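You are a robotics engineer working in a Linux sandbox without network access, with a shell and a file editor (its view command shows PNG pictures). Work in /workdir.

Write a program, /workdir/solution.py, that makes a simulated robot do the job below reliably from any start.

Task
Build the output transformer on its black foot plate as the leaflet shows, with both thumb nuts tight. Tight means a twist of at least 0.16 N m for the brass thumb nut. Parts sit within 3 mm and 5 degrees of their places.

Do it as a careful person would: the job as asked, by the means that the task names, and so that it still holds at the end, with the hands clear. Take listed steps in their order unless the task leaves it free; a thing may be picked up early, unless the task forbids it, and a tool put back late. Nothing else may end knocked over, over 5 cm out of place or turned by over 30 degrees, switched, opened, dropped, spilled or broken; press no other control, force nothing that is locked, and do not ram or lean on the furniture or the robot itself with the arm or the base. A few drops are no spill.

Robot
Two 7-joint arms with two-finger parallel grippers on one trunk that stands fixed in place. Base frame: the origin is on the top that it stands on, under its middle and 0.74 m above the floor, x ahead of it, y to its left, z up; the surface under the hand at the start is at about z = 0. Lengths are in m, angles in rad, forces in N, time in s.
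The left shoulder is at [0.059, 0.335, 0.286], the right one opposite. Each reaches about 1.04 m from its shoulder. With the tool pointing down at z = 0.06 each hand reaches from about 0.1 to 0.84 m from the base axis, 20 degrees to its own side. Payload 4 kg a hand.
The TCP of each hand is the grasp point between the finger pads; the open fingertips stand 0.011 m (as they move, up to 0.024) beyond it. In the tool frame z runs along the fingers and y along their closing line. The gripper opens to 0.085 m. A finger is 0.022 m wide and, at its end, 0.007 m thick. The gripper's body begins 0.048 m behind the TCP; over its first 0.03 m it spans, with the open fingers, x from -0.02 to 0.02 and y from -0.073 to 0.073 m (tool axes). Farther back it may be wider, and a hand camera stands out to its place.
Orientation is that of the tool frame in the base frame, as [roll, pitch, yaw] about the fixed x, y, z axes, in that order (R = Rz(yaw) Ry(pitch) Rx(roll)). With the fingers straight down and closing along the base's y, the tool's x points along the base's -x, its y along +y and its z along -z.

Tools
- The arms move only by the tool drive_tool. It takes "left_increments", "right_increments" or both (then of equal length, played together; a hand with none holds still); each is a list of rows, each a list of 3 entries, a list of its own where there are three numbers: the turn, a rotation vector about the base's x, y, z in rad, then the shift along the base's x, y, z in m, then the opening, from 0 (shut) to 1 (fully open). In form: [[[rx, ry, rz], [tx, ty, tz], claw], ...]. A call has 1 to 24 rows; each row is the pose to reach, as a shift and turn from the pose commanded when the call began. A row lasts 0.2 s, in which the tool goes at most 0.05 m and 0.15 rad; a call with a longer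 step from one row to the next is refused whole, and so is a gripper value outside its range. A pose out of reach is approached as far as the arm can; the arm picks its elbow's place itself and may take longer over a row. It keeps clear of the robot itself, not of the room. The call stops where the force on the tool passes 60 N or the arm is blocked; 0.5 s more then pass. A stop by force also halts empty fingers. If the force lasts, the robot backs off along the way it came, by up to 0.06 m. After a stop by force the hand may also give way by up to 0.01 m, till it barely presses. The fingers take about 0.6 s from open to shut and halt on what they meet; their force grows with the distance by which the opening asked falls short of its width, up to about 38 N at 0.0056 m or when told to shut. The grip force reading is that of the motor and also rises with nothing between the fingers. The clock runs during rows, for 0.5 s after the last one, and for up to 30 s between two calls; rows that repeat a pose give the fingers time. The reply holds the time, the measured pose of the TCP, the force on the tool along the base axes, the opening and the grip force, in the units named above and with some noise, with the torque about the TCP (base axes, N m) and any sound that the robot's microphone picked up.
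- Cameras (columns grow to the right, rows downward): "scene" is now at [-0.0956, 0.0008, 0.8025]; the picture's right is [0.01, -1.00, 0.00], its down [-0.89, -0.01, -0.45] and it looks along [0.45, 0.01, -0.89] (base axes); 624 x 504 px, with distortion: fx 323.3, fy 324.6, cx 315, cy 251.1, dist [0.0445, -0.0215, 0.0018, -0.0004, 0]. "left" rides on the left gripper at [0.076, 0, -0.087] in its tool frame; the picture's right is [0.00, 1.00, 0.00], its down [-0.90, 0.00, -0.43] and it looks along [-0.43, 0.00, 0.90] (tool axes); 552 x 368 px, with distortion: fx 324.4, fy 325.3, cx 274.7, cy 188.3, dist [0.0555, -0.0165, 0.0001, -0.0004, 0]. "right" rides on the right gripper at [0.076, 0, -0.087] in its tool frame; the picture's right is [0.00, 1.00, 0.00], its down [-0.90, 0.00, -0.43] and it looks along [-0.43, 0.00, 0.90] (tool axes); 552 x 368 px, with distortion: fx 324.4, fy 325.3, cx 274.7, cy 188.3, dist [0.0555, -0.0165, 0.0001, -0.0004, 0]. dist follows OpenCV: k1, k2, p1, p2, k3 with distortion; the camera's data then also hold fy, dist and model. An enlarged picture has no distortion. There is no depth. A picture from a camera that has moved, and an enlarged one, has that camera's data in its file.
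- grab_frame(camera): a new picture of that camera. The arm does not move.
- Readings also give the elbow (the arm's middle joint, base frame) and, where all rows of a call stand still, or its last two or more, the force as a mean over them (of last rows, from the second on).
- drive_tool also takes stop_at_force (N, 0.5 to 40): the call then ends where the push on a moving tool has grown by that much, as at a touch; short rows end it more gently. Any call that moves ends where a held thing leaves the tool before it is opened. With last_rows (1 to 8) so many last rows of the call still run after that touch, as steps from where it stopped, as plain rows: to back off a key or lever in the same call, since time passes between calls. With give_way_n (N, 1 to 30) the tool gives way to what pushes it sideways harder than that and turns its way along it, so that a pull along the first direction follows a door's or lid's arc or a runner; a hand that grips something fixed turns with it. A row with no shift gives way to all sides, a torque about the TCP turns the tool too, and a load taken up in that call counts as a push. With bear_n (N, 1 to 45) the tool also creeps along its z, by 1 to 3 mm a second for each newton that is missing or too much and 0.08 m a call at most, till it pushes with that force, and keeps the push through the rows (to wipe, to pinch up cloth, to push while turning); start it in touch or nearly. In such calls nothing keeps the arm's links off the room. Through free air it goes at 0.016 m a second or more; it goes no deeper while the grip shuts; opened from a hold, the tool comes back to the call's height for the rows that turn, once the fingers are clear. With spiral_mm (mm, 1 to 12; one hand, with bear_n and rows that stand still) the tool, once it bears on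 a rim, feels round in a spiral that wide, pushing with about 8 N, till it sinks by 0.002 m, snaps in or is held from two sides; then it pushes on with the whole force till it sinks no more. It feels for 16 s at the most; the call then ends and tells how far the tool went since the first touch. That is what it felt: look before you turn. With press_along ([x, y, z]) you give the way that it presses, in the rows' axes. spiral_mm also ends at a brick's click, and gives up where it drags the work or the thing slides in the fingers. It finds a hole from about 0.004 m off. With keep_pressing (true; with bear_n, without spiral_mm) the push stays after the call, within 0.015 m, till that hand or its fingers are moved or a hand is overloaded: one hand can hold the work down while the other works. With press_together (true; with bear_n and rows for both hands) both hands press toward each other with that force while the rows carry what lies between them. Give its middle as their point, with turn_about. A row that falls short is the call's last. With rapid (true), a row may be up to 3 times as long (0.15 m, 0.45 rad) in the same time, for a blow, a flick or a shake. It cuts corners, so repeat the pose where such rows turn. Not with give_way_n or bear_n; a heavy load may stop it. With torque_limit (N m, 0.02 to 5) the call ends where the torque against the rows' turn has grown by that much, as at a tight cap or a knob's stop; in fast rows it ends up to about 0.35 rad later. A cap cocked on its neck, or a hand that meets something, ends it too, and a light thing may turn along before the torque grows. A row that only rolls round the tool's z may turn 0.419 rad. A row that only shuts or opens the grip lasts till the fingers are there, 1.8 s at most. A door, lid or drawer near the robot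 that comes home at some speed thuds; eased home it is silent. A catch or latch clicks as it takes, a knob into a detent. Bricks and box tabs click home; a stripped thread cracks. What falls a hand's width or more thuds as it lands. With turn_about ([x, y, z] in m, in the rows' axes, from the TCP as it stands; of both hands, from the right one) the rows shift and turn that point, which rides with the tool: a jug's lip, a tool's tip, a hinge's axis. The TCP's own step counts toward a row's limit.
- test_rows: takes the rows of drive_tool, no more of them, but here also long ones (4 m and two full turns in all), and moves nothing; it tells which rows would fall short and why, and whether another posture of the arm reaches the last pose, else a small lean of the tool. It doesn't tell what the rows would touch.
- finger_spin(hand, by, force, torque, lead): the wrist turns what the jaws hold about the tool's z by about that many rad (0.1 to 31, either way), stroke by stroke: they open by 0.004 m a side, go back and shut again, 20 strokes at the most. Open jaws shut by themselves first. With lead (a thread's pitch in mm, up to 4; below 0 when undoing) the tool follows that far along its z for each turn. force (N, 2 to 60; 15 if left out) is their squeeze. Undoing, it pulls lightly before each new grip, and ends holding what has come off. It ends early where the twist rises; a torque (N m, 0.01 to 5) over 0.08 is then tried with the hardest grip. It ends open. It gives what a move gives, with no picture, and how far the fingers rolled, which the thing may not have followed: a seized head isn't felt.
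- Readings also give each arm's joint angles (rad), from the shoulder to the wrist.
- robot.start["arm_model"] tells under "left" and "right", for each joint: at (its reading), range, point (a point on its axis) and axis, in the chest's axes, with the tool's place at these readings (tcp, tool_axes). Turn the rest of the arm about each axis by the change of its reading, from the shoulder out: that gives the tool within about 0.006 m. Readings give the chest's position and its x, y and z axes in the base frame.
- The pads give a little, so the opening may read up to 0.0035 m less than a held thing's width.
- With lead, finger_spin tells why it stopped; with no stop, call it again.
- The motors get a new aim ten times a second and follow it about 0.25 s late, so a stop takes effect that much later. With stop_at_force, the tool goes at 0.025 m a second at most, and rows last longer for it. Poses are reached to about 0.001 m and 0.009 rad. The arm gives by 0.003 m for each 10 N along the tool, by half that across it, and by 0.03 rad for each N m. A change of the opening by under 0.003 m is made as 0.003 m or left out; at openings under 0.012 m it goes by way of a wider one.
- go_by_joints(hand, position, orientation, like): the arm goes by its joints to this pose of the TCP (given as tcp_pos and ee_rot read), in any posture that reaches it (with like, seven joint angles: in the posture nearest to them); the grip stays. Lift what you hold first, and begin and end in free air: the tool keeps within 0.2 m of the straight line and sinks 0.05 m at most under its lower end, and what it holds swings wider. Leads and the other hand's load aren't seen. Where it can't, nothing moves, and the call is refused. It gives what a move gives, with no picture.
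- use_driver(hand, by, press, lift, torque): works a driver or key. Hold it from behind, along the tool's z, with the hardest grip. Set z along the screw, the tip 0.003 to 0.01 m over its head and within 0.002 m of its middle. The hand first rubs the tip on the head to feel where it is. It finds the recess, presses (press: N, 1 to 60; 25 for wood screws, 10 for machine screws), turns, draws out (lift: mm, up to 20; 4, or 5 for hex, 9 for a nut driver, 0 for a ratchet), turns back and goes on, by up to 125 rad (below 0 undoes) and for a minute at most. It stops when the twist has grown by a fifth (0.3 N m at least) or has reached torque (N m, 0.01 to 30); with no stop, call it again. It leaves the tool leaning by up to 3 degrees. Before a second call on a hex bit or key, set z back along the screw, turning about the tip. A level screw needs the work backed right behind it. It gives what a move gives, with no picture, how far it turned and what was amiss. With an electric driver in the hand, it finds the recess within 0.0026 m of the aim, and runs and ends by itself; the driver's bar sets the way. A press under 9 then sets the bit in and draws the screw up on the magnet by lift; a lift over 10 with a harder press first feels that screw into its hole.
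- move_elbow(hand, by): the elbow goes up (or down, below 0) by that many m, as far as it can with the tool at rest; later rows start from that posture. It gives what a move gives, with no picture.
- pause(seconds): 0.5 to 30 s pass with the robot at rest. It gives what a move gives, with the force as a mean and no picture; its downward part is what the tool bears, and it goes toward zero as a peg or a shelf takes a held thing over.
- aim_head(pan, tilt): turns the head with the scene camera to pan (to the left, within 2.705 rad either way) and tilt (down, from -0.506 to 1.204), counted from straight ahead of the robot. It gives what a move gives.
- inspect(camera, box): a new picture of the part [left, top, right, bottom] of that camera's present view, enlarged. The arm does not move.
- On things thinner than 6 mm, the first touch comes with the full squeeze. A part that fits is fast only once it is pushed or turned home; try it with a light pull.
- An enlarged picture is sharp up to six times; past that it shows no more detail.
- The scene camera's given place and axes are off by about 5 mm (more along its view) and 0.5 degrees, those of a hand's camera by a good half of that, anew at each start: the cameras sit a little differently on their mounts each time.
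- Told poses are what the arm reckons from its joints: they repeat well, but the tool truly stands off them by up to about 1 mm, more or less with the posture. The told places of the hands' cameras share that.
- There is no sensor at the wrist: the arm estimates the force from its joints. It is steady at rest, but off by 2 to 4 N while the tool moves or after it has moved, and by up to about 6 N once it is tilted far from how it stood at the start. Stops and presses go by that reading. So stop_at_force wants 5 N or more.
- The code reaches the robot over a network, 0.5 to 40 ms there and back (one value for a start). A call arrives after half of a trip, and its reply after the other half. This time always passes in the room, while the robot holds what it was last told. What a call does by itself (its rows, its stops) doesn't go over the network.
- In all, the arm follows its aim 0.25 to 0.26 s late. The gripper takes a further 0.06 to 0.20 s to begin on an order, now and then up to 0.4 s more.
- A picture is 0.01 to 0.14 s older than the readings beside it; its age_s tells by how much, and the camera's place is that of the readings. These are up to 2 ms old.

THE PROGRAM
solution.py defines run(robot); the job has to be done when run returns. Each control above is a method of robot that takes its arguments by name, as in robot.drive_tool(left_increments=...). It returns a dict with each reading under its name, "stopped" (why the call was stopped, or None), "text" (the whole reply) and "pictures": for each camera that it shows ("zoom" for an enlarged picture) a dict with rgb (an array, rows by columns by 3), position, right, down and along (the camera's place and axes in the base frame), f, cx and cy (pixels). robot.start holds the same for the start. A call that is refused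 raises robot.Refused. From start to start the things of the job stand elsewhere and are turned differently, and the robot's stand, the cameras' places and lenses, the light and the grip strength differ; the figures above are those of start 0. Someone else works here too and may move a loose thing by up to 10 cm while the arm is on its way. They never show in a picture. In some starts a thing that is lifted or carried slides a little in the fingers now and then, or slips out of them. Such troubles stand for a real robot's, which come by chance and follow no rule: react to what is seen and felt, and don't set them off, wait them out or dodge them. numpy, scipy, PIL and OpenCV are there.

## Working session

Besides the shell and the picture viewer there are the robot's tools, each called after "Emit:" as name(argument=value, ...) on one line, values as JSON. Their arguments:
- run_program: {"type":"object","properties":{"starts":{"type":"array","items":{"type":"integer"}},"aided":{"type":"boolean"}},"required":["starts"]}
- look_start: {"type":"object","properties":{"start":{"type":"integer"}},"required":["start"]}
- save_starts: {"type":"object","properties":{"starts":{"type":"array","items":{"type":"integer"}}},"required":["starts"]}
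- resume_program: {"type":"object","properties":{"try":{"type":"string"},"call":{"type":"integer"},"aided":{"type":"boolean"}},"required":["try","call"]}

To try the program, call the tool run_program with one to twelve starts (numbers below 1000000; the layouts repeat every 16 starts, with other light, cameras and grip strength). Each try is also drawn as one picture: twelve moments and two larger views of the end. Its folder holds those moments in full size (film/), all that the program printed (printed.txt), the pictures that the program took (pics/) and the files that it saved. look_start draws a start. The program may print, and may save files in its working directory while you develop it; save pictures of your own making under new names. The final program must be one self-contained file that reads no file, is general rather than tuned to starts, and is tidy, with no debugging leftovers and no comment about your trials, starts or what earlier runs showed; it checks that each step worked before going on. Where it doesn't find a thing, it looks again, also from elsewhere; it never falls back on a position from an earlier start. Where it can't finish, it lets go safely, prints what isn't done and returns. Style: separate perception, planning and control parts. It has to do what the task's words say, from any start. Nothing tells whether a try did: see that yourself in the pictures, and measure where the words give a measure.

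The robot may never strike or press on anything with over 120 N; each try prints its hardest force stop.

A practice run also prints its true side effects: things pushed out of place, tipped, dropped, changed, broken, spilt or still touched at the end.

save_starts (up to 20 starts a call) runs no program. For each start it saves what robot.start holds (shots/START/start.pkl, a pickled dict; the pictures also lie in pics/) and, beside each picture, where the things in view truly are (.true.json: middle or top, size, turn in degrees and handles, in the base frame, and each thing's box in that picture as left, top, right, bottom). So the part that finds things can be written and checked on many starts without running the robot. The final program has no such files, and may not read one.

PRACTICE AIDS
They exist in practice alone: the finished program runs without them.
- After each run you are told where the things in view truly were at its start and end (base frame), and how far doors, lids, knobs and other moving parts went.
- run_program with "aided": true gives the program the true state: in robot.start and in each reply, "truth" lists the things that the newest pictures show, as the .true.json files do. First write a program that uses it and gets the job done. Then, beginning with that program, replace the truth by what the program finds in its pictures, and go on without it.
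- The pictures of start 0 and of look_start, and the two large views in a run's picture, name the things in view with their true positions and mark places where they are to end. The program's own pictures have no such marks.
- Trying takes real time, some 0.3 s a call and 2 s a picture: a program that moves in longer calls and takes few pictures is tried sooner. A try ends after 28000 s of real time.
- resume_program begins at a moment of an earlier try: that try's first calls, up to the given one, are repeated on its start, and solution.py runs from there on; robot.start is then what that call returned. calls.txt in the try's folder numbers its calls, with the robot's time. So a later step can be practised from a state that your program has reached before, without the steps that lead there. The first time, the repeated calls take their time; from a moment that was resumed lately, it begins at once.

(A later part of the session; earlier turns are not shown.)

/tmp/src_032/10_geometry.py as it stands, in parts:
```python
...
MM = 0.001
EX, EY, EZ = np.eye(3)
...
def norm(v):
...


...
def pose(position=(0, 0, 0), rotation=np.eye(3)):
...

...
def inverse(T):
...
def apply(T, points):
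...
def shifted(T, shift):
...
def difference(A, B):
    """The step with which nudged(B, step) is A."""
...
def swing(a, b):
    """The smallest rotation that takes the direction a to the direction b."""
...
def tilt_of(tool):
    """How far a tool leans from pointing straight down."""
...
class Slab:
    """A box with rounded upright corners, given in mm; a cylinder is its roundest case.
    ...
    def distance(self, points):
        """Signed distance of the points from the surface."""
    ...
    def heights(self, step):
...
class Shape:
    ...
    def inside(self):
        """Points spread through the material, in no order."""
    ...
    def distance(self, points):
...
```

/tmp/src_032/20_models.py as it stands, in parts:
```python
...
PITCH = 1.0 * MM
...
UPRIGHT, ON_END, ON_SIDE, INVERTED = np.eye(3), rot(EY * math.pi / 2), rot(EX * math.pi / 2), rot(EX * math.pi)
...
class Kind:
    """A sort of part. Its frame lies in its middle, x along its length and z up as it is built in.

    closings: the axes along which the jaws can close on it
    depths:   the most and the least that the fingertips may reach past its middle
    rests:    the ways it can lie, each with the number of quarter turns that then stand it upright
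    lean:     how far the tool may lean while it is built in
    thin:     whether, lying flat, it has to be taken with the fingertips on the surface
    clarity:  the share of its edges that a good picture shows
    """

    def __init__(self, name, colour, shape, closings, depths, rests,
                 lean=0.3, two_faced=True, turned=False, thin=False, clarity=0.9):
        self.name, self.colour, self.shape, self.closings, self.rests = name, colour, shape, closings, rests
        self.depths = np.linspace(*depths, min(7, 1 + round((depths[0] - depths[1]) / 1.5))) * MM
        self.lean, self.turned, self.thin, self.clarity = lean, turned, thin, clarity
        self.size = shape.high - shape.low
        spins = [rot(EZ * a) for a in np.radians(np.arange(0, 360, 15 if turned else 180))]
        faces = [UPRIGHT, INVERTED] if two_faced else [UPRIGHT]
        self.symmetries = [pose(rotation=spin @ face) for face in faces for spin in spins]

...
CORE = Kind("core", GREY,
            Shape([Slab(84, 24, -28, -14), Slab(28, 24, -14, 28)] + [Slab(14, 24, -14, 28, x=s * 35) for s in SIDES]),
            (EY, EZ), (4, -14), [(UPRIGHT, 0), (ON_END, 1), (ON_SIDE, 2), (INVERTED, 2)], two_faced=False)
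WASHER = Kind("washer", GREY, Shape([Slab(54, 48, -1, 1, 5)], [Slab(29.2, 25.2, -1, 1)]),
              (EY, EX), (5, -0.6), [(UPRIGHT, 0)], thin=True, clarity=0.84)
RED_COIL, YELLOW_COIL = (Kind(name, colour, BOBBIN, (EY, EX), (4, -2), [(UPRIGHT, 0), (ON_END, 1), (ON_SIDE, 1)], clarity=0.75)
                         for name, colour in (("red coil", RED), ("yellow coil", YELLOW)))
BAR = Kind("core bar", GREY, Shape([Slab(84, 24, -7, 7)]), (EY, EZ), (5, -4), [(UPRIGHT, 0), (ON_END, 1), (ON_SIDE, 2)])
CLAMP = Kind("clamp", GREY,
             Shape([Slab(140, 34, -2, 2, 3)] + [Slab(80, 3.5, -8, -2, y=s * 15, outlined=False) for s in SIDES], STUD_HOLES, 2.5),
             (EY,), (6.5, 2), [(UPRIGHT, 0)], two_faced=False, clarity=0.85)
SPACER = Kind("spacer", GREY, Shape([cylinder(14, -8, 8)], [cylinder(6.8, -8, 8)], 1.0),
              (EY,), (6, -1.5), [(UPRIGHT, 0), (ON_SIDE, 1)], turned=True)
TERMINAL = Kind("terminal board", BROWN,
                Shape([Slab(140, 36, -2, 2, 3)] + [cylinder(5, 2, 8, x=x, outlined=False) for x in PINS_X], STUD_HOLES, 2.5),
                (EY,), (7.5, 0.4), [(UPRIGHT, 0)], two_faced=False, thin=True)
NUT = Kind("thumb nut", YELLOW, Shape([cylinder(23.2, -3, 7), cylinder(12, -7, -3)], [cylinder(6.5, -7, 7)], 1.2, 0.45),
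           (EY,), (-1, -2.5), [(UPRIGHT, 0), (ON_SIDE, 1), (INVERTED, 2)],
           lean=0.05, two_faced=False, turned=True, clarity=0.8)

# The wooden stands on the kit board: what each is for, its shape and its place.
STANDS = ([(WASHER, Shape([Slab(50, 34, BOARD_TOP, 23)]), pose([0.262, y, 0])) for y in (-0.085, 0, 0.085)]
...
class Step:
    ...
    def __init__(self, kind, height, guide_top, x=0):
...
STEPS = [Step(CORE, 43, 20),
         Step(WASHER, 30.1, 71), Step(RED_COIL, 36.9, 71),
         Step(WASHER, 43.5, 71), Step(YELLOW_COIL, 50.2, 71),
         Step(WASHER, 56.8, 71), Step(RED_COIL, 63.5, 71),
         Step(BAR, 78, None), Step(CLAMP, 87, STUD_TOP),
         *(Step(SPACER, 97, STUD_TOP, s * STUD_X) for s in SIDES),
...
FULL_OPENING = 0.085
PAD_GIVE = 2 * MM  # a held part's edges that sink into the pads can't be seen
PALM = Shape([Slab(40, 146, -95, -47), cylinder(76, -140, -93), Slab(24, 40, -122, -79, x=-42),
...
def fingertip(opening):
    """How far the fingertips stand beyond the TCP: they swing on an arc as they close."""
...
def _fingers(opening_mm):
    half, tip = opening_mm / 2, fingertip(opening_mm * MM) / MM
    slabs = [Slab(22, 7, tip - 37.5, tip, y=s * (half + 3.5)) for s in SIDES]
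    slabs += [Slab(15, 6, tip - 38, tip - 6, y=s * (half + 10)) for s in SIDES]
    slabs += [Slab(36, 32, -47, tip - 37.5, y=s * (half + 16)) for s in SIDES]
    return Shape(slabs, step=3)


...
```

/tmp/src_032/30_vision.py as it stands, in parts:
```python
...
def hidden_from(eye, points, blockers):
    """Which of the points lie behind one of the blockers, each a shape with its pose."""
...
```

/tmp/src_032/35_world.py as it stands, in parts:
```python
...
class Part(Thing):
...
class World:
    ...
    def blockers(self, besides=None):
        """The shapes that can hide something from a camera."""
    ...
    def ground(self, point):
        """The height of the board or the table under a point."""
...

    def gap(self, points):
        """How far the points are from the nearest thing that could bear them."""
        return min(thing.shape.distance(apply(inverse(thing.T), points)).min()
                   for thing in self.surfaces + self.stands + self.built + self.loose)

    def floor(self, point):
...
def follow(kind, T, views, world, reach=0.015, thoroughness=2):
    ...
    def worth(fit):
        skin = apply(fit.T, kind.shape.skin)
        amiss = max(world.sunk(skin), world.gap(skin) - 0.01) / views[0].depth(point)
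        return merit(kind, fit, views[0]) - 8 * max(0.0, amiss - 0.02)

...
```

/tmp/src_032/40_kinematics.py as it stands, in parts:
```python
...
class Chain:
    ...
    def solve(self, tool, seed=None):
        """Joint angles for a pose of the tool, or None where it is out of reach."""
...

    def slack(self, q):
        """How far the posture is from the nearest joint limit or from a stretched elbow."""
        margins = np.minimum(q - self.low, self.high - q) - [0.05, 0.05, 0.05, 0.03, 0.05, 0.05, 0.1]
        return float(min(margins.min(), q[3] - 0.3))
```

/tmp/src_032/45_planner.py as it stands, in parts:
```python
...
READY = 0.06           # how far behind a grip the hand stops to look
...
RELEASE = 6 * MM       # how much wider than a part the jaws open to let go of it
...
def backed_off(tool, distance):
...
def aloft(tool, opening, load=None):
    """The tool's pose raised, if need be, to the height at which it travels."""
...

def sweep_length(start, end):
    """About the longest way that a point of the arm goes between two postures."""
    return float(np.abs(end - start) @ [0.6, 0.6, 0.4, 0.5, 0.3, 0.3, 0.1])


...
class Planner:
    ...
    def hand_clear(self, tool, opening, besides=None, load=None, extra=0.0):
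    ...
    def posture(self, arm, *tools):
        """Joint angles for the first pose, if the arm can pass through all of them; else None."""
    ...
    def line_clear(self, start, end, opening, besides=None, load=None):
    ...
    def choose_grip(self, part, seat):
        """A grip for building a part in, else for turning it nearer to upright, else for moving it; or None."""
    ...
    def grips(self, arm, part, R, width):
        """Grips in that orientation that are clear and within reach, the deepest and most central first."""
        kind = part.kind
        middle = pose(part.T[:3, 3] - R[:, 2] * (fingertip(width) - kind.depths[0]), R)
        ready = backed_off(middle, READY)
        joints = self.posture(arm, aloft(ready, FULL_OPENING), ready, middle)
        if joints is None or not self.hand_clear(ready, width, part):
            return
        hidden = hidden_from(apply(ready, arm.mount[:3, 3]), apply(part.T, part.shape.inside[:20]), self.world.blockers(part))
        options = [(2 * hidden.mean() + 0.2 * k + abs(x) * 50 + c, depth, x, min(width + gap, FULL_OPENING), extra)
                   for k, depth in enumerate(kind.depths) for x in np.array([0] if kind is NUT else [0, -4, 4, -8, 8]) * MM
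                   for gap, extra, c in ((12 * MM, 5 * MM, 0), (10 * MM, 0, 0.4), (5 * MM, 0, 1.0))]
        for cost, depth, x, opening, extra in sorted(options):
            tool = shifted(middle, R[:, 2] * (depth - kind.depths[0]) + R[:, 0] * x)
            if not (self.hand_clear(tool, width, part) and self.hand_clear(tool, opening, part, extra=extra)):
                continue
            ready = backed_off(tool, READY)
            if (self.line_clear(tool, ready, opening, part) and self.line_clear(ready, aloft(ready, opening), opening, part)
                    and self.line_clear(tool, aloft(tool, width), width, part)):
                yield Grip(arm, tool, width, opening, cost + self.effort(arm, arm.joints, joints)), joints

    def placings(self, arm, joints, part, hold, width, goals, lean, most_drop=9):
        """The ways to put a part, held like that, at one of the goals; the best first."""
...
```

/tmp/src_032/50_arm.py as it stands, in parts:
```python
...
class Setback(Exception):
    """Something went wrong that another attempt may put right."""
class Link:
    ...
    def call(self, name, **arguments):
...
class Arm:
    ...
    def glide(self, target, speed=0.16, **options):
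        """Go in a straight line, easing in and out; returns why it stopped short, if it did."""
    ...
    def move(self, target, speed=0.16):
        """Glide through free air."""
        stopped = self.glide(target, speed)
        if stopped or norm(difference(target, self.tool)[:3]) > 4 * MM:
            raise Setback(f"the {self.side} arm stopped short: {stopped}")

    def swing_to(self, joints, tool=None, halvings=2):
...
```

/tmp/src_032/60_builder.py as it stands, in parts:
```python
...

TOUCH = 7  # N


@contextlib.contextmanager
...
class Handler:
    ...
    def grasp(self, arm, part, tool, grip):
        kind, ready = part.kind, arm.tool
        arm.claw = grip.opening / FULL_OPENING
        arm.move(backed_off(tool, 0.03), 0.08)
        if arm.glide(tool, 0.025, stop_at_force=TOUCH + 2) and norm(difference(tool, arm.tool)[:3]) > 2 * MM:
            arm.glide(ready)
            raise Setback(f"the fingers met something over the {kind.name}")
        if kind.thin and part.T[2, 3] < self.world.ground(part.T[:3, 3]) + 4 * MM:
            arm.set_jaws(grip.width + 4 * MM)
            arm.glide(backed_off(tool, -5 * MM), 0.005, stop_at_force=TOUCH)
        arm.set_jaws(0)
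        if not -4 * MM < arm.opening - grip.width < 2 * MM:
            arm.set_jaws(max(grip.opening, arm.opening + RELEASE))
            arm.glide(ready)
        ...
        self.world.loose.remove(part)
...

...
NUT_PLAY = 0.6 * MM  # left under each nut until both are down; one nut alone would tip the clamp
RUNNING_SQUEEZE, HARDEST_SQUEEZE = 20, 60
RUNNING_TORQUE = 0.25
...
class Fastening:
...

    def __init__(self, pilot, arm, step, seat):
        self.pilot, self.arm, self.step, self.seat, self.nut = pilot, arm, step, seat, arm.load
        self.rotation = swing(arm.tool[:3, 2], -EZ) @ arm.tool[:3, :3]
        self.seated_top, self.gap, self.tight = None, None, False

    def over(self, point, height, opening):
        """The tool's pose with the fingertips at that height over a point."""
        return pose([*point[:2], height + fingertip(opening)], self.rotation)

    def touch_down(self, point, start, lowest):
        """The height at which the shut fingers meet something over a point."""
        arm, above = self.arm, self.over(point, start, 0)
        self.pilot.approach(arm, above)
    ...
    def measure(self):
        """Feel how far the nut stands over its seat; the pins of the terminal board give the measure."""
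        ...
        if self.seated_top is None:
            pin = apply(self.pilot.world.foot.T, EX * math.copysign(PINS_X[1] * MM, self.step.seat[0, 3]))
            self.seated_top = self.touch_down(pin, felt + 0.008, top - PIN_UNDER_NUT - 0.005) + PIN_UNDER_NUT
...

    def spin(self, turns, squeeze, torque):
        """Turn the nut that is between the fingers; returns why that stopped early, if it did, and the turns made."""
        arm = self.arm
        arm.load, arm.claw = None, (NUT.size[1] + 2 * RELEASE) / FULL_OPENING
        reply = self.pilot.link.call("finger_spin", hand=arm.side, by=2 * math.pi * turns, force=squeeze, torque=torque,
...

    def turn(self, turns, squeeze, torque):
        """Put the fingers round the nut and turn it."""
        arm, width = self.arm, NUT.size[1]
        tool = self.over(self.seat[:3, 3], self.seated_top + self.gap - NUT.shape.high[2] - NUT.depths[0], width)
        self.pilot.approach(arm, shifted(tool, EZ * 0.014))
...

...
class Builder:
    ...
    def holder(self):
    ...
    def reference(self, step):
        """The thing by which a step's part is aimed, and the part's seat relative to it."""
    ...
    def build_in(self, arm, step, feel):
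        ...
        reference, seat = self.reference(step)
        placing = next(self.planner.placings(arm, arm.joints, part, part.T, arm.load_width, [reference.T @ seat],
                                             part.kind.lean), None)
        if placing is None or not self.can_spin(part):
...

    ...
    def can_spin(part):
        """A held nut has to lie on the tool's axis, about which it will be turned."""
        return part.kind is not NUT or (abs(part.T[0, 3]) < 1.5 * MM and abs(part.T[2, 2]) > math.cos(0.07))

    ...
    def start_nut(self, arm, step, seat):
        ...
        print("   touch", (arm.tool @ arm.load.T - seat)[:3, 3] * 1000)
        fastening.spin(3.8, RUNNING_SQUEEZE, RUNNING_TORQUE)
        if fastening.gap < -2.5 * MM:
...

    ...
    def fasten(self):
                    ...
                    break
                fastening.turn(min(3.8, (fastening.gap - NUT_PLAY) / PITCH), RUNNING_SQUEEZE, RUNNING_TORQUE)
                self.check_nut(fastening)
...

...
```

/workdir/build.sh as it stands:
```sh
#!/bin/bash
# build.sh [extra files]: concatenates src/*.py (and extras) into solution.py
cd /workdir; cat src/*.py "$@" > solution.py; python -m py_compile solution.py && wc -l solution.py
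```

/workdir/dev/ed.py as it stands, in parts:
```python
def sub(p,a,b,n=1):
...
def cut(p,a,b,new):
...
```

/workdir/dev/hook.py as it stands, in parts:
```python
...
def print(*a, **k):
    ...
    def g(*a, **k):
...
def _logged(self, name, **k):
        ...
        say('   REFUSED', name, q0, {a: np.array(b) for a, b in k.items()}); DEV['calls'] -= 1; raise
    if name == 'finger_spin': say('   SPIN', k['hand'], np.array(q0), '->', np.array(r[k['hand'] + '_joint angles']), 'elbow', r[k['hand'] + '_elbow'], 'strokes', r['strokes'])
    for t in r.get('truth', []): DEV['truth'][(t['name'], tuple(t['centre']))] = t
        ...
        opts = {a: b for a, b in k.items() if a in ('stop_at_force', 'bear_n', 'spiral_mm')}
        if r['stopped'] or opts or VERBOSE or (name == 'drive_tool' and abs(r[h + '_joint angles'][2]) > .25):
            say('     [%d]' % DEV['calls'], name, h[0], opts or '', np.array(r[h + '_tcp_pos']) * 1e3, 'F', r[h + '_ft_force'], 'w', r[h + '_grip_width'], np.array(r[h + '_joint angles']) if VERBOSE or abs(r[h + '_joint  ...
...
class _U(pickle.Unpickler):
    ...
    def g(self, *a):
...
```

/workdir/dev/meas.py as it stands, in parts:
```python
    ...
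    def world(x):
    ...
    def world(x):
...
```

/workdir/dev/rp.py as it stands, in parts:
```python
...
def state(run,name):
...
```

View /tmp/a.png

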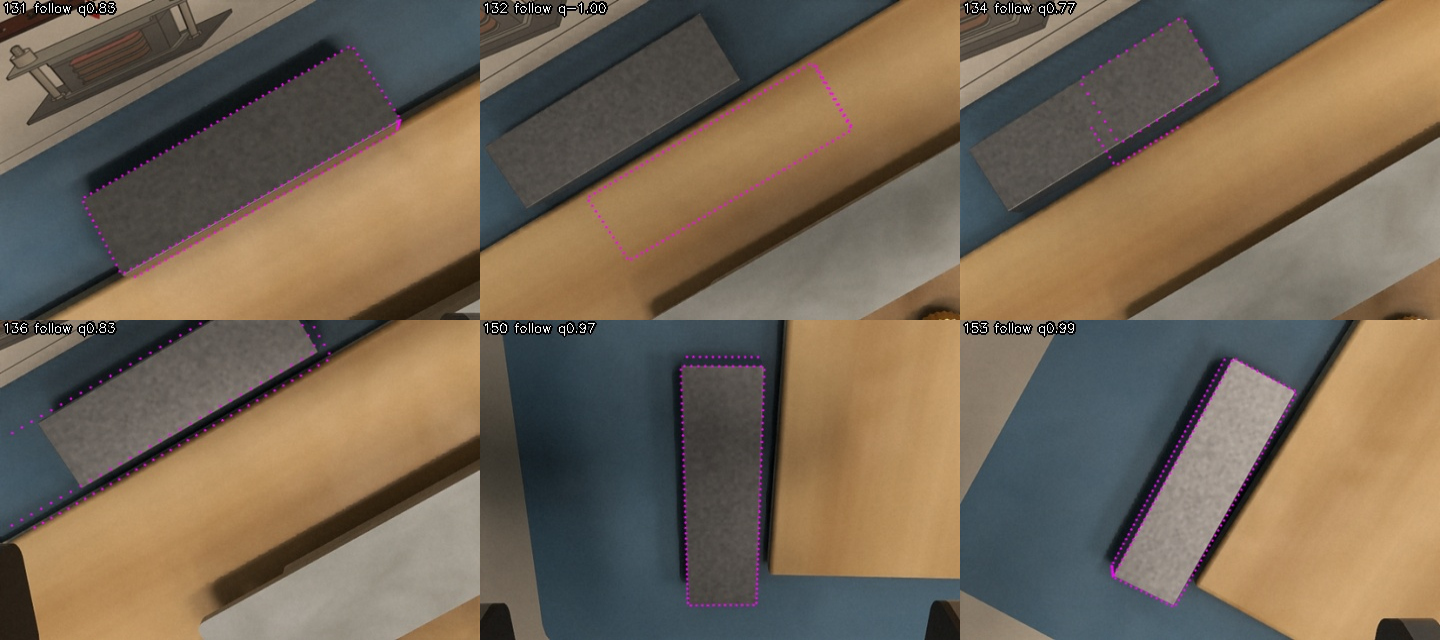

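```bash
cd /workdir && python - <<'E'
exec(open('dev/ed.py').read())
# C: a part doesn't rest on its own former pose
sub('35_world.py','''    def gap(self, points):
        """How far the points are from the nearest thing that could bear them."""
        return min(thing.shape.distance(apply(inverse(thing.T), points)).min()
                   for thing in self.surfaces + self.stands + self.built + self.loose)
''','''    def gap(self, kind, points):
        """How far the points of a part are from the nearest thing of another kind that could bear them."""
        bearers = self.surfaces + self.stands + self.built + [part for part in self.loose if part.kind is not kind]
        return min(thing.shape.distance(apply(inverse(thing.T), points)).min() for thing in bearers)
''')
sub('35_world.py',"world.gap(skin)","world.gap(kind, skin)")
# B
sub('50_arm.py','''        stopped = self.glide(target, speed)
        if stopped or norm(difference(target, self.tool)[:3]) > 4 * MM:
            raise Setback(f"the {self.side} arm stopped short: {stopped}")
''','''        for _ in range(2):
            stopped = self.glide(target, speed)
            if stopped:
                raise Setback(f"the {self.side} arm stopped short: {stopped}")
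            if norm(difference(target, self.tool)[:3]) < 4 * MM:
                return
        raise Setback(f"the {self.side} arm doesn't reach its goal")
''')
# D, E
sub('20_models.py',"    thin:     whether, lying flat, it has to be taken with the fingertips on the surface\n","")
sub('20_models.py',"turned=False, thin=False, clarity=0.9","turned=False, clarity=0.9")
sub('20_models.py',"self.lean, self.turned, self.thin, self.clarity = lean, turned, thin, clarity","self.lean, self.turned, self.clarity = lean, turned, clarity")
sub('20_models.py',"[(UPRIGHT, 0)], thin=True, clarity=0.84","[(UPRIGHT, 0)], clarity=0.84")
sub('20_models.py',"two_faced=False, thin=True)","two_faced=False)")
sub('20_models.py',"(EY,), (-1, -2.5), [(UPRIGHT","(EY,), (6, -1.5), [(UPRIGHT")
sub('20_models.py',"turned=True, clarity=0.8)\n","turned=True, clarity=0.8)\nSPIN_DEPTHS = np.array([-1, -2.5]) * MM  # for turning a nut, with the fingertips clear of the terminal pins\n")
sub('20_models.py',"PAD_GIVE = 2 * MM ","PAD_WIDTH = 22 * MM\nPAD_GIVE = 2 * MM ")
sub('20_models.py',"[Slab(22, 7, tip","[Slab(PAD_WIDTH / MM, 7, tip")
sub('45_planner.py','''def sweep_length(''','''def bite(part, tool, width):
    """How far the pads reach in over the sides of a part, or over the line along which they touch a round one."""
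    if part.kind.turned:
        body = part.shape.solids[0]
        x, _, z = apply(inverse(tool) @ part.T, body.centre + body.heights(MM)[:, None] * EZ).T
        return np.minimum(PAD_WIDTH / 2 - np.abs(x), fingertip(width) - z).max()
    x, y, z = apply(inverse(tool) @ part.T, part.shape.skin).T
    return fingertip(width) - z[(np.abs(x) < PAD_WIDTH / 2) & (np.abs(y) > width / 2 - 1.5 * MM)].min(initial=1.0)


def sweep_length(''')
cut('45_planner.py','''        kind = part.kind
        middle = pose(part.T[:3, 3] - R[:, 2]''','''            ready = backed_off(tool, READY)
            if (self.line_clear(tool, ready''','''        for_spinning = part.kind is NUT and R[:, 2] @ part.T[:3, 2] < -0.99
        depths, offsets = (SPIN_DEPTHS, [0]) if for_spinning else (part.kind.depths, np.array([0, -4, 4, -8, 8]) * MM)
        middle = pose(part.T[:3, 3] - R[:, 2] * (fingertip(width) - depths[0]), R)
        ready = backed_off(middle, READY)
        joints = self.posture(arm, aloft(ready, FULL_OPENING), ready, middle)
        if joints is None or not self.hand_clear(ready, width, part):
            return
        hidden = hidden_from(apply(ready, arm.mount[:3, 3]), apply(part.T, part.shape.inside[:20]), self.world.blockers(part))
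        options = [(2 * hidden.mean() + 0.2 * k + abs(x) * 50 + c, depth, x, min(width + gap, FULL_OPENING), extra)
                   for k, depth in enumerate(depths) for x in offsets
                   for gap, extra, c in ((12 * MM, 5 * MM, 0), (10 * MM, 0, 0.4), (5 * MM, 0, 1.0))]
        for cost, depth, x, opening, extra in sorted(options):
            tool = shifted(middle, R[:, 2] * (depth - depths[0]) + R[:, 0] * x)
            if part.kind.turned and bite(part, tool, width) < 2.6 * MM:
                continue
            if not (self.hand_clear(tool, width, part) and self.hand_clear(tool, opening, part, extra=extra)):
                continue
''')
sub('60_builder.py',"        if kind.thin and part.T[2, 3] < self.world.ground(part.T[:3, 3]) + 4 * MM:\n","        if not kind.turned and bite(part, tool, grip.width) < SHALLOW_BITE:\n")
sub('60_builder.py',"TOUCH = 7  # N\n","TOUCH = 7  # N\nSHALLOW_BITE = 3.8 * MM  # with less than this, the fingertips are set down on the surface before they close\n")
# A, F
sub('40_kinematics.py','''    def slack(self, q):''','''    def rolled(self, q, roll):
        """The posture with the last joint that far from its middle, counted about the tool's z."""
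        return np.r_[q[:6], roll * np.sign(self.axes[6] @ self.tool[:3, 2])]

    def slack(self, q):''')
sub('60_builder.py','''RUNNING_SQUEEZE, HARDEST''','''STROKE = 2.7  # rad in one go; longer turns bring the wrist to its limit, and then the elbow swings far out
RUNNING_SQUEEZE, HARDEST''')
cut('60_builder.py','''    def __init__(self, pilot, arm, step, seat):''','''    def over(self''','''    def __init__(self, pilot, arm, step, seat):
        self.pilot, self.arm, self.step, self.nut = pilot, arm, step, arm.load
        self.foot = pilot.world.foot
        self.seat_on_foot = inverse(self.foot.T) @ seat
        self.rotation = swing(arm.tool[:3, 2], -EZ) @ arm.tool[:3, :3]
        self.seated_top, self.gap, self.tight = None, None, False

    @property
    def seat(self):
        return self.foot.T @ self.seat_on_foot

''')
sub('60_builder.py',"apply(self.pilot.world.foot.T, EX * math.copysign","apply(self.foot.T, EX * math.copysign")
cut('60_builder.py','''        arm = self.arm
        arm.load, arm.claw = None''','''    def turn(self''','''        arm, strokes, rolled = self.arm, math.ceil(2 * math.pi * turns / STROKE), 0.0
        arm.load, arm.claw = None, (NUT.size[1] + 2 * RELEASE) / FULL_OPENING
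        for stroke in range(strokes):
            if stroke:
                arm.move(pose(arm.tool[:3, 3], self.rotation))
            reply = self.pilot.link.call("finger_spin", hand=arm.side, by=2 * math.pi * turns / strokes, force=squeeze,
                                         torque=torque, lead=PITCH / MM)
            rolled += reply["fingers rolled"]
            if reply["stopped"]:
                break
        self.follow_drift()
        arm.move(shifted(arm.tool, EZ * 0.018), 0.05)
        print("   spun", round(turns, 1), reply["stopped"], rolled)
        self.measure()
        return reply["stopped"] or "", rolled / (2 * math.pi)

    def follow_drift(self):
        """The fingers centre on the nut, so they show whether the work has slid on the bench."""
        drift = (self.arm.tool - self.seat)[:3, 3] * [1, 1, 0]
        if norm(drift) > 2.5 * MM:
            for thing in self.pilot.world.built:
                thing.T = shifted(thing.T, drift)

''')
sub('60_builder.py',"NUT.shape.high[2] - NUT.depths[0], width)","NUT.shape.high[2] - SPIN_DEPTHS[0], width)")
sub('60_builder.py','''        placing = next(self.planner.placings(arm, arm.joints, part, part.T, arm.load_width, [reference.T @ seat],
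                                             part.kind.lean), None)''','''        joints = arm.chain.rolled(arm.joints, -STROKE / 2) if part.kind is NUT else arm.joints
        placing = next(self.planner.placings(arm, joints, part, part.T, arm.load_width, [reference.T @ seat], part.kind.lean), None)''')
sub('60_builder.py','''        return part.kind is not NUT or (abs(part.T[0, 3]) < 1.5 * MM and abs(part.T[2, 2]) > math.cos(0.07))''',
'''        return part.kind is not NUT or (abs(part.T[0, 3]) < 1.5 * MM and part.T[2, 2] < -math.cos(0.07)
                                        and fingertip(NUT.size[1]) - part.T[2, 3] < SPIN_DEPTHS[0] + 2.5 * MM)''')
sub('60_builder.py','''"""A held nut has to lie on the tool's axis, about which it will be turned."""''','''"""A held nut has to lie on the tool's axis, about which it will be turned, and near the fingertips."""''')
sub('60_builder.py',"fastening.spin(3.8, RUNNING_SQUEEZE","fastening.spin(FIRST_TURNS, RUNNING_SQUEEZE")
sub('60_builder.py',"fastening.turn(min(3.8, (fastening.gap - NUT_PLAY) / PITCH), RUNNING","fastening.turn(min(FIRST_TURNS, (fastening.gap - NUT_PLAY) / PITCH), RUNNING")
sub('60_builder.py',"STROKE = 2.7 ","FIRST_TURNS = 3\nSTROKE = 2.7 ")
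E
sed -i "s/if name == 'finger_spin': say('   SPIN', k\['hand'\], np.array(q0), '->', np.array(r\[k\['hand'\] + '_joint angles'\]), 'elbow', r\[k\['hand'\] + '_elbow'\], 'strokes', r\['strokes'\])/if name == 'finger_spin': say('   SPIN', k['hand'][0], 'q3,7', np.array(q0)[[2, 6]], '->', np.array(r[k['hand'] + '_joint angles'])[[2, 6]], 'elbow', np.array(r[k['hand'] + '_elbow']), 'strokes', r['strokes'], r['fingers rolled'], np.array(r[k['hand'] + '_tcp_pos']) * 1e3, r['stopped'] or '')/" dev/hook.py
sed -i "s/(name == 'drive_tool' and abs(r\[h + '_joint angles'\]\[2\]) > .25)/(name == 'drive_tool' and abs(r[h + '_joint angles'][2]) > .7)/; s/if r\['stopped'\] or opts or VERBOSE/if name != 'finger_spin' and r['stopped'] or opts or VERBOSE/" dev/hook.py
cat dev/res.py; ls runs/032_start17/state_1[2-4]* runs/031_start0/state_1[2-4]* runs/032_start18/state_1[2-4]*
```

```text
RESUME=['/workdir/runs/023_start8/state_7_333.pkl','/workdir/runs/023_start1/state_7_315.pkl']
runs/031_start0/state_12_618.pkl
runs/031_start0/state_13_670.pkl
runs/031_start0/state_14_722.pkl
runs/032_start17/state_12_509.pkl
runs/032_start17/state_12_530.pkl
runs/032_start17/state_13_568.pkl
runs/032_start17/state_14_609.pkl
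runs/032_start18/state_12_529.pkl
runs/032_start18/state_13_567.pkl
runs/032_start18/state_14_606.pkl
```

```bash
cd /workdir && ./build.sh dev/hook.py && cat > /tmp/v.py <<'E'
exec(open('/workdir/dev/rp.py').read())
for run,st,kind,k in (('032_start24','state_10_538',SPACER,10),('032_start24','state_9_483',SPACER,9),('032_start17','state_12_509',NUT,12),('032_start17','state_12_530',NUT,12),('032_start24','state_7_398',BAR,7),('032_start17','state_1_',WASHER,1),('032_start17','state_2_',RED_COIL,2),('032_start17','state_8_',CLAMP,8),('032_start17','state_11_',TERMINAL,11),('032_start17','state_0_',CORE,0)):
    b=state(run,st); pl=b.planner; w=b.world
    if b.holder():
        arm=b.holder(); part=arm.load; print('held',part.kind.name,part.T[:3,3]*1e3,b.can_spin(part)); continue
    for p in [p for p in w.loose if p.kind is kind]:
        t=time.time(); g=pl.choose_grip(p,w.foot.T@STEPS[k].seat)
        print(run,kind.name,p.T[:3,3]*1e3,'tilt %.0f'%math.degrees(tilt_of(g.tool)),(inverse(g.tool)@p.T)[:3,3]*1e3,'bite %.1f'%(1e3*bite(p,g.tool,g.width)),'%.1fs'%(time.time()-t))
        if kind is NUT:
            hold=inverse(g.tool)@p.T; q=g.arm.chain.solve(g.tool)
            pc=next(pl.placings(g.arm,g.arm.chain.rolled(q,-STROKE/2),p,hold,g.width,[w.foot.T@STEPS[k].seat],NUT.lean),None)
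            if pc: print('   ',g.arm.side,g.arm.chain.solve(pc.T@inverse(hold)),pc.drop,b.can_spin(Part(NUT,hold)))
E
python /tmp/v.py
```

```text
2506 solution.py
032_start24 spacer [290.    30.    16.05] tilt 60 [-8.    0.   21.55] bite 2.8 4.6s
032_start24 spacer [457.9  163.74   8.  ] tilt 0 [ 8.    0.   18.55] bite 3.0 3.7s
032_start24 spacer [ 378.82 -127.29    7.81] tilt 0 [ 4.    0.   18.55] bite 7.0 2.6s
032_start17 thumb nut [ 284.55 -124.84   24.69] tilt 0 [ 0.    0.   25.17] bite 5.5 0.5s
    left [ 0.85  0.36  0.    2.02 -0.    0.76 -1.12] 0.001 True
032_start17 thumb nut [209.33  68.55  10.91] tilt 11 [-4.   -0.   18.17] bite 11.0 6.1s
032_start17 thumb nut [ 284.55 -124.84   24.69] tilt 0 [ 0.    0.   25.17] bite 5.5 0.4s
    left [ 0.85  0.36  0.    2.02 -0.    0.76 -1.12] 0.001 True
032_start17 thumb nut [250. 150.  16.] tilt 0 [-0.    0.   25.17] bite 5.5 0.7s
    right [ 1.01  0.52  0.    1.74 -0.    0.88  1.61] 0.001 True
032_start24 core bar [466.83 472.91   7.  ] tilt 0 [ 8.   -0.   28.12] bite 3.0 0.2s
032_start17 washer [ 444.56 -268.02   24.13] tilt 0 [-0.   0.  16.3] bite 6.0 0.3s
032_start17 washer [ 359.06 -267.9    24.16] tilt 0 [ 0.  -0.  16.3] bite 6.0 0.1s
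032_start17 washer [ 275.67 -266.54   24.19] tilt 0 [ 0.   0.  16.3] bite 6.0 0.2s
032_start17 red coil [342.19 349.79   5.5 ] tilt 0 [ 0.   0.  17.3] bite 9.5 0.4s
032_start17 red coil [471.42 212.87  14.5 ] tilt 0 [ 0.   0.  17.3] bite 9.5 0.5s
032_start17 clamp [433.41  85.29  25.03] tilt 0 [ 0.    0.   16.77] bite 8.5 0.1s
032_start17 terminal board [433.64 -95.31  25.08] tilt 0 [ 0.    0.   15.54] bite 9.5 0.1s
032_start17 core [246.23 181.22  37.  ] tilt 0 [ 0.    0.   20.12] bite 32.0 0.1s
```

Emit:
run_program(starts=[16,19,20,21,22,23,26,30])

```text
start 16: the program ran to its end; ended at 1560 s after 774 calls; force stops 0; side effects: none; picture: runs/033_start16/film.png
truly, at the start (base frame, m): three-legged core middle [0.301, 0.184, 0.037], turned 155.0 degrees; insulating washer middle [0.225, -0.317, 0.024], turned -90.0 degrees; red coil middle [0.531, 0.235, 0.006], turned -120.0 degrees; insulating washer middle [0.31, -0.317, 0.024], turned -90.0 degrees; yellow coil middle [0.054, 0.202, 0.006], turned 60.0 degrees; insulating washer middle [0.395, -0.317, 0.024], turned -90.0 degrees; red coil middle [0.317, 0.263, 0.013], turned 103.0 degrees; core bar middle [0.162, -0.055, 0.014], turned 52.0 degrees; steel clamp middle [0.385, 0.035, 0.022], turned -90.0 degrees; ceramic spacer middle [0.336, 0.036, 0.017], turned -176.0 degrees; ceramic spacer middle [0.263, 0.045, 0.017], turned 64.0 degrees; brown terminal board middle [0.385, -0.145, 0.028], turned -90.0 degrees; brass thumb nut middle [0.154, -0.154, 0.007], turned 141.0 degrees; brass thumb nut middle [0.337, -0.173, 0.016], turned -123.0 degrees; transformer leaflet middle [0.581, -0.075, 0.133], turned -92.0 degrees; transformer kit board middle [0.31, -0.055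, 0.012], turned -90.0 degrees
truly, at the end (base frame, m): three-legged core middle [0.25, -0.055, 0.043], turned 89.0 degrees; red coil middle [0.251, -0.056, 0.064], turned -90.0 degrees; yellow coil middle [0.251, -0.055, 0.05], turned 89.0 degrees; red coil middle [0.251, -0.055, 0.037], turned 89.0 degrees; steel clamp middle [0.25, -0.056, 0.084], turned -91.0 degrees; ceramic spacer middle [0.25, -0.114, 0.097], turned 167.0 degrees; brown terminal board middle [0.25, -0.056, 0.109], turned -90.0 degrees; brass thumb nut middle [0.251, 0.002, 0.115], turned -23.0 degrees; brass thumb nut middle [0.249, -0.114, 0.116], turned -91.0 degrees
The transformer is built and both thumb nuts are tight.
sim 1560 s, real 1505 s

start 19: the program ran to its end; ended at 1598 s after 825 calls; force stops 0; side effects: none; picture: runs/033_start19/film.png
truly, at the start (base frame, m): three-legged core middle [0.371, 0.543, 0.033], turned 121.0 degrees; insulating washer middle [0.275, -0.067, 0.024], turned -90.0 degrees; red coil middle [0.275, 0.461, 0.015], turned -90.0 degrees; insulating washer middle [0.36, -0.067, 0.024], turned -90.0 degrees; yellow coil middle [0.419, 0.412, 0.015], turned -90.0 degrees; insulating washer middle [0.445, -0.067, 0.024], turned -90.0 degrees; red coil middle [0.202, 0.448, 0.011], turned 81.0 degrees; core bar middle [0.317, 0.375, 0.016], turned 103.0 degrees; steel clamp middle [0.435, 0.285, 0.022], turned -90.0 degrees; ceramic spacer middle [0.17, 0.266, 0.008], turned -155.0 degrees; ceramic spacer middle [0.167, -0.029, 0.008], turned -175.0 degrees; brown terminal board middle [0.435, 0.105, 0.028], turned -90.0 degrees; brass thumb nut middle [0.327, -0.148, 0.007], turned 108.0 degrees; brass thumb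 nut middle [0.215, -0.143, 0.007], turned 79.0 degrees; transformer kit board middle [0.36, 0.195, 0.012], turned -90.0 degrees; black foot plate middle [0.3, 0.195, 0.063], turned -90.0 degrees
truly, at the end (base frame, m): three-legged core middle [0.301, 0.195, 0.043], turned 89.0 degrees; red coil middle [0.301, 0.196, 0.064], turned -90.0 degrees; yellow coil middle [0.301, 0.196, 0.05], turned -91.0 degrees; red coil middle [0.301, 0.196, 0.037], turned 90.0 degrees; core bar middle [0.301, 0.195, 0.078], turned 89.0 degrees; steel clamp middle [0.3, 0.195, 0.084], turned -91.0 degrees; brown terminal board middle [0.299, 0.195, 0.109], turned -91.0 degrees; brass thumb nut middle [0.301, 0.253, 0.116], turned -45.0 degrees; brass thumb nut middle [0.299, 0.137, 0.116], turned 30.0 degrees
Setback: the fingers met something over the red coil
Setback: the red coil isn't where it was seen
The transformer is built and both thumb nuts are tight.
sim 1598 s, real 1587 s

start 20: the program ran to its end; ended at 1495 s after 763 calls; force stops 0; side effects: none; picture: runs/033_start20/film.png
truly, at the start (base frame, m): three-legged core middle [0.226, 0.21, 0.037], turned 109.0 degrees; insulating washer middle [0.275, -0.067, 0.024], turned -90.0 degrees; insulating washer middle [0.36, -0.067, 0.024], turned -90.0 degrees; yellow coil middle [0.333, 0.5, 0.015], turned -73.0 degrees; insulating washer middle [0.445, -0.067, 0.024], turned -90.0 degrees; red coil middle [0.266, 0.343, 0.015], turned -28.0 degrees; core bar middle [0.47, 0.523, 0.007], turned 5.0 degrees; steel clamp middle [0.435, 0.285, 0.022], turned -90.0 degrees; ceramic spacer middle [0.481, -0.158, 0.008], turned 138.0 degrees; ceramic spacer middle [0.15, -0.046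, 0.008], turned 140.0 degrees; brown terminal board middle [0.435, 0.105, 0.028], turned -90.0 degrees; brass thumb nut middle [0.425, -0.006, 0.016], turned -78.0 degrees; brass thumb nut middle [0.376, -0.009, 0.016], turned -5.0 degrees; transformer leaflet middle [0.621, 0.223, 0.133], turned -91.0 degrees; yellow duster middle [0.295, -0.256, 0.018], its own corners [[0.342, -0.23, 0.001], [0.383, -0.307, 0.012], [0.207, -0.263, 0.001], [0.188, -0.183, 0.002]], 24% lying open; power supply leaflet middle [0.579, 0.795, 0.133], turned -90.0 degrees
truly, at the end (base frame, m): three-legged core middle [0.3, 0.195, 0.043], turned 90.0 degrees; red coil middle [0.299, 0.195, 0.037], turned 90.0 degrees; yellow coil middle [0.3, 0.195, 0.05], turned -90.0 degrees; red coil middle [0.299, 0.195, 0.064], turned -90.0 degrees; core bar middle [0.3, 0.194, 0.078], turned -90.0 degrees; steel clamp middle [0.299, 0.195, 0.084], turned -90.0 degrees; ceramic spacer middle [0.3, 0.137, 0.097], turned -148.0 degrees; brown terminal board middle [0.299, 0.194, 0.109], turned -90.0 degrees; brass thumb nut middle [0.299, 0.137, 0.115], turned -84.0 degrees; brass thumb nut middle [0.3, 0.253, 0.116], turned 21.0 degrees
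Setback: the right arm stopped short: stopped in row 5 (right hand): the held thing left the tool; the command
The transformer is built and both thumb nuts are tight.
sim 1495 s, real 1428 s

start 21: the program ran to its end; ended at 1501 s after 770 calls; force stops 0; side effects: none; picture: runs/033_start21/film.png
truly, at the start (base frame, m): three-legged core middle [0.142, 0.07, 0.028], turned 27.0 degrees; insulating washer middle [0.275, -0.267, 0.024], turned -90.0 degrees; red coil middle [0.206, 0.259, 0.012], turned 16.0 degrees; insulating washer middle [0.36, -0.267, 0.024], turned -90.0 degrees; yellow coil middle [0.354, 0.138, 0.015], turned 45.0 degrees; insulating washer middle [0.445, -0.267, 0.024], turned -90.0 degrees; red coil middle [0.442, 0.215, 0.015], turned 97.0 degrees; core bar middle [0.465, 0.317, 0.014], turned 59.0 degrees; steel clamp middle [0.435, 0.085, 0.022], turned -90.0 degrees; ceramic spacer middle [0.241, 0.144, 0.017], turned -155.0 degrees; ceramic spacer middle [0.36, 0.072, 0.017], turned 75.0 degrees; brown terminal board middle [0.435, -0.095, 0.028], turned -90.0 degrees; brass thumb nut middle [0.357, -0.164, 0.016], turned 127.0 degrees; brass thumb nut middle [0.144, -0.164, 0.007], turned 156.0 degrees; transformer leaflet middle [0.64, -0.048, 0.133], turned -88.0 degrees; transformer kit board middle [0.36, -0.005, 0.012], turned -90.0 degrees
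truly, at the end (base frame, m): three-legged core middle [0.3, -0.005, 0.043], turned 89.0 degrees; red coil middle [0.3, -0.006, 0.064], turned -91.0 degrees; yellow coil middle [0.299, -0.006, 0.05], turned 90.0 degrees; red coil middle [0.3, -0.005, 0.037], turned 89.0 degrees; core bar middle [0.301, -0.005, 0.078], turned 90.0 degrees; steel clamp middle [0.3, -0.006, 0.084], turned -90.0 degrees; ceramic spacer middle [0.3, -0.063, 0.097], turned -147.0 degrees; ceramic spacer middle [0.3, 0.053, 0.097], turned 54.0 degrees; brown terminal board middle [0.3, -0.006, 0.109], turned -91.0 degrees; brass thumb nut middle [0.301, 0.053, 0.116], turned -14.0 degrees; brass thumb nut middle [0.299, -0.063, 0.116], turned -85.0 degrees
The transformer is built and both thumb nuts are tight.
sim 1501 s, real 1468 s

start 22: the program ran to its end; ended at 1483 s after 757 calls; force stops 0; side effects: none; picture: runs/033_start22/film.png
truly, at the start (base frame, m): three-legged core middle [0.186, -0.008, 0.033], turned -132.0 degrees; insulating washer middle [0.275, -0.167, 0.024], turned -90.0 degrees; red coil middle [0.251, 0.368, 0.015], turned 111.0 degrees; insulating washer middle [0.36, -0.167, 0.024], turned -90.0 degrees; yellow coil middle [0.402, 0.422, 0.011], turned -101.0 degrees; insulating washer middle [0.445, -0.167, 0.024], turned -90.0 degrees; red coil middle [0.475, 0.359, 0.015], turned -111.0 degrees; core bar middle [0.496, 0.255, 0.016], turned 75.0 degrees; steel clamp middle [0.435, 0.185, 0.022], turned -90.0 degrees; ceramic spacer middle [0.299, -0.253, 0.008], turned -169.0 degrees; ceramic spacer middle [0.56, -0.176, 0.008], turned -82.0 degrees; brown terminal board middle [0.435, 0.005, 0.028], turned -90.0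 degrees; brass thumb nut middle [0.493, -0.074, 0.016], turned 128.0 degrees; brass thumb nut middle [0.169, 0.169, 0.007], turned 175.0 degrees; transformer leaflet middle [0.637, 0.079, 0.133], turned -90.0 degrees; transformer kit board middle [0.36, 0.095, 0.012], turned -90.0 degrees
truly, at the end (base frame, m): three-legged core middle [0.3, 0.095, 0.043], turned -91.0 degrees; red coil middle [0.3, 0.095, 0.037], turned 90.0 degrees; insulating washer middle [0.3, 0.095, 0.043], turned -91.0 degrees; yellow coil middle [0.299, 0.095, 0.05], turned -91.0 degrees; insulating washer middle [0.3, 0.095, 0.057], turned -91.0 degrees; red coil middle [0.3, 0.094, 0.064], turned -91.0 degrees; core bar middle [0.3, 0.096, 0.078], turned 89.0 degrees; steel clamp middle [0.3, 0.094, 0.084], turned -91.0 degrees; ceramic spacer middle [0.3, 0.037, 0.097], turned -54.0 degrees; brown terminal board middle [0.301, 0.095, 0.11], turned -91.0 degrees; brass thumb nut middle [0.299, 0.037, 0.116], turned 124.0 degrees; brass thumb nut middle [0.301, 0.153, 0.116], turned 178.0 degrees
Setback: the right arm stopped short: stopped in row 1 (right hand): the held thing left the tool; the command
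The transformer is built and both thumb nuts are tight.
sim 1483 s, real 1414 s

start 23: the program ran to its end; ended at 1731 s after 900 calls; force stops 0; side effects: none; picture: runs/033_start23/film.png
truly, at the start (base frame, m): three-legged core middle [0.132, 0.068, 0.012], turned 92.0 degrees; insulating washer middle [0.225, -0.117, 0.024], turned -90.0 degrees; red coil middle [0.155, 0.235, 0.011], turned 91.0 degrees; insulating washer middle [0.31, -0.117, 0.024], turned -90.0 degrees; yellow coil middle [0.26, 0.395, 0.015], turned 26.0 degrees; insulating washer middle [0.395, -0.117, 0.024], turned -90.0 degrees; red coil middle [0.321, 0.499, 0.006], turned -50.0 degrees; core bar middle [0.441, 0.407, 0.016], turned 136.0 degrees; steel clamp middle [0.385, 0.235, 0.022], turned -90.0 degrees; ceramic spacer middle [0.423, -0.2, 0.008], turned -122.0 degrees; brown terminal board middle [0.385, 0.055, 0.028], turned -90.0 degrees; brass thumb nut middle [0.176, 0.156, 0.016], turned 18.0 degrees; brass thumb nut middle [0.436, -0.025, 0.016], turned 22.0 degrees; transformer kit board middle [0.31, 0.145, 0.012], turned -90.0 degrees; black foot plate middle [0.25, 0.145, 0.063], turned -90.0 degrees; transformer leaflet middle [0.596, 0.158, 0.133], turned -89.0 degrees
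truly, at the end (base frame, m): three-legged core middle [0.25, 0.144, 0.043], turned -90.0 degrees; red coil middle [0.25, 0.144, 0.037], turned 90.0 degrees; yellow coil middle [0.25, 0.145, 0.05], turned -90.0 degrees; red coil middle [0.249, 0.144, 0.064], turned -90.0 degrees; core bar middle [0.249, 0.144, 0.078], turned 89.0 degrees; steel clamp middle [0.249, 0.144, 0.084], turned -91.0 degrees; brown terminal board middle [0.249, 0.144, 0.109], turned -91.0 degrees; brass thumb nut middle [0.25, 0.203, 0.116], turned -98.0 degrees; brass thumb nut middle [0.249, 0.087, 0.116], turned 144.0 degrees
Setback: the right arm stopped short: stopped in row 4 (right hand): the held thing left the tool; the command
Setback: the left arm stopped short: stopped (left hand): the held thing left the tool; the commanded pose is 
Setback: the red coil can't be pinned down
The transformer is built and both thumb nuts are tight.
sim 1731 s, real 1624 s

start 26: the program ran to its end; ended at 1698 s after 867 calls; force stops 0; side effects: none; picture: runs/033_start26/film.png
truly, at the start (base frame, m): three-legged core middle [0.253, 0.334, 0.037], turned -36.0 degrees; insulating washer middle [0.225, -0.067, 0.024], turned -90.0 degrees; red coil middle [-0.005, 0.42, 0.006], turned 19.0 degrees; insulating washer middle [0.31, -0.067, 0.024], turned -90.0 degrees; yellow coil middle [0.16, 0.29, 0.013], turned -32.0 degrees; insulating washer middle [0.395, -0.067, 0.024], turned -90.0 degrees; red coil middle [0.395, 0.461, 0.015], turned -90.0 degrees; core bar middle [0.367, 0.554, 0.007], turned -151.0 degrees; steel clamp middle [0.385, 0.285, 0.022], turned -90.0 degrees; ceramic spacer middle [0.445, -0.058, 0.017], turned 0.0 degrees; ceramic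 spacer middle [0.178, 0.076, 0.017], turned -117.0 degrees; brown terminal board middle [0.385, 0.105, 0.028], turned -90.0 degrees; brass thumb nut middle [0.32, 0.042, 0.016], turned -70.0 degrees; brass thumb nut middle [0.1, -0.032, 0.007], turned 122.0 degrees; transformer leaflet middle [0.583, 0.171, 0.133], turned -94.0 degrees; transformer kit board middle [0.31, 0.195, 0.012], turned -90.0 degrees
truly, at the end (base frame, m): three-legged core middle [0.25, 0.195, 0.043], turned -91.0 degrees; red coil middle [0.249, 0.195, 0.064], turned -91.0 degrees; yellow coil middle [0.25, 0.196, 0.05], turned 89.0 degrees; red coil middle [0.249, 0.196, 0.037], turned -91.0 degrees; core bar middle [0.251, 0.195, 0.078], turned 89.0 degrees; steel clamp middle [0.25, 0.196, 0.084], turned -90.0 degrees; brown terminal board middle [0.25, 0.196, 0.109], turned -90.0 degrees; brass thumb nut middle [0.251, 0.253, 0.115], turned 170.0 degrees; brass thumb nut middle [0.249, 0.137, 0.116], turned 174.0 degrees
Setback: the fingers met something over the red coil
Setback: the red coil isn't where it was seen
The transformer is built and both thumb nuts are tight.
sim 1698 s, real 1673 s

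start 30: the program ran to its end; ended at 1506 s after 773 calls; force stops 0; side effects: none; picture: runs/033_start30/film.png
truly, at the start (base frame, m): three-legged core middle [0.578, 0.283, 0.028], turned -86.0 degrees; insulating washer middle [0.275, -0.267, 0.024], turned -90.0 degrees; red coil middle [0.412, 0.351, 0.006], turned -22.0 degrees; insulating washer middle [0.36, -0.267, 0.024], turned -90.0 degrees; yellow coil middle [0.082, 0.177, 0.006], turned 138.0 degrees; insulating washer middle [0.445, -0.267, 0.024], turned -90.0 degrees; red coil middle [0.42, 0.235, 0.015], turned -22.0 degrees; core bar middle [0.195, 0.111, 0.012], turned -54.0 degrees; steel clamp middle [0.435, 0.085, 0.022], turned -90.0 degrees; ceramic spacer middle [0.223, -0.142, 0.017], turned 144.0 degrees; ceramic spacer middle [0.512, -0.144, 0.008], turned -101.0 degrees; brown terminal board middle [0.435, -0.095, 0.028], turned -90.0 degrees; brass thumb nut middle [0.232, -0.051, 0.016], turned 103.0 degrees; brass thumb nut middle [0.508, -0.199, 0.011], turned -20.0 degrees; transformer leaflet middle [0.635, -0.005, 0.133], turned -90.0 degrees; transformer kit board middle [0.36, -0.005, 0.012], turned -90.0 degrees
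truly, at the end (base frame, m): three-legged core middle [0.3, -0.005, 0.043], turned -91.0 degrees; red coil middle [0.301, -0.005, 0.064], turned -91.0 degrees; yellow coil middle [0.301, -0.006, 0.05], turned 89.0 degrees; red coil middle [0.301, -0.005, 0.037], turned -91.0 degrees; steel clamp middle [0.3, -0.006, 0.084], turned -91.0 degrees; ceramic spacer middle [0.3, -0.063, 0.097], turned -102.0 degrees; brown terminal board middle [0.3, -0.005, 0.109], turned -90.0 degrees; brass thumb nut middle [0.301, 0.053, 0.115], turned -67.0 degrees; brass thumb nut middle [0.299, -0.063, 0.116], turned 29.0 degrees
The transformer is built and both thumb nuts are tight.
sim 1506 s, real 1449 s
```

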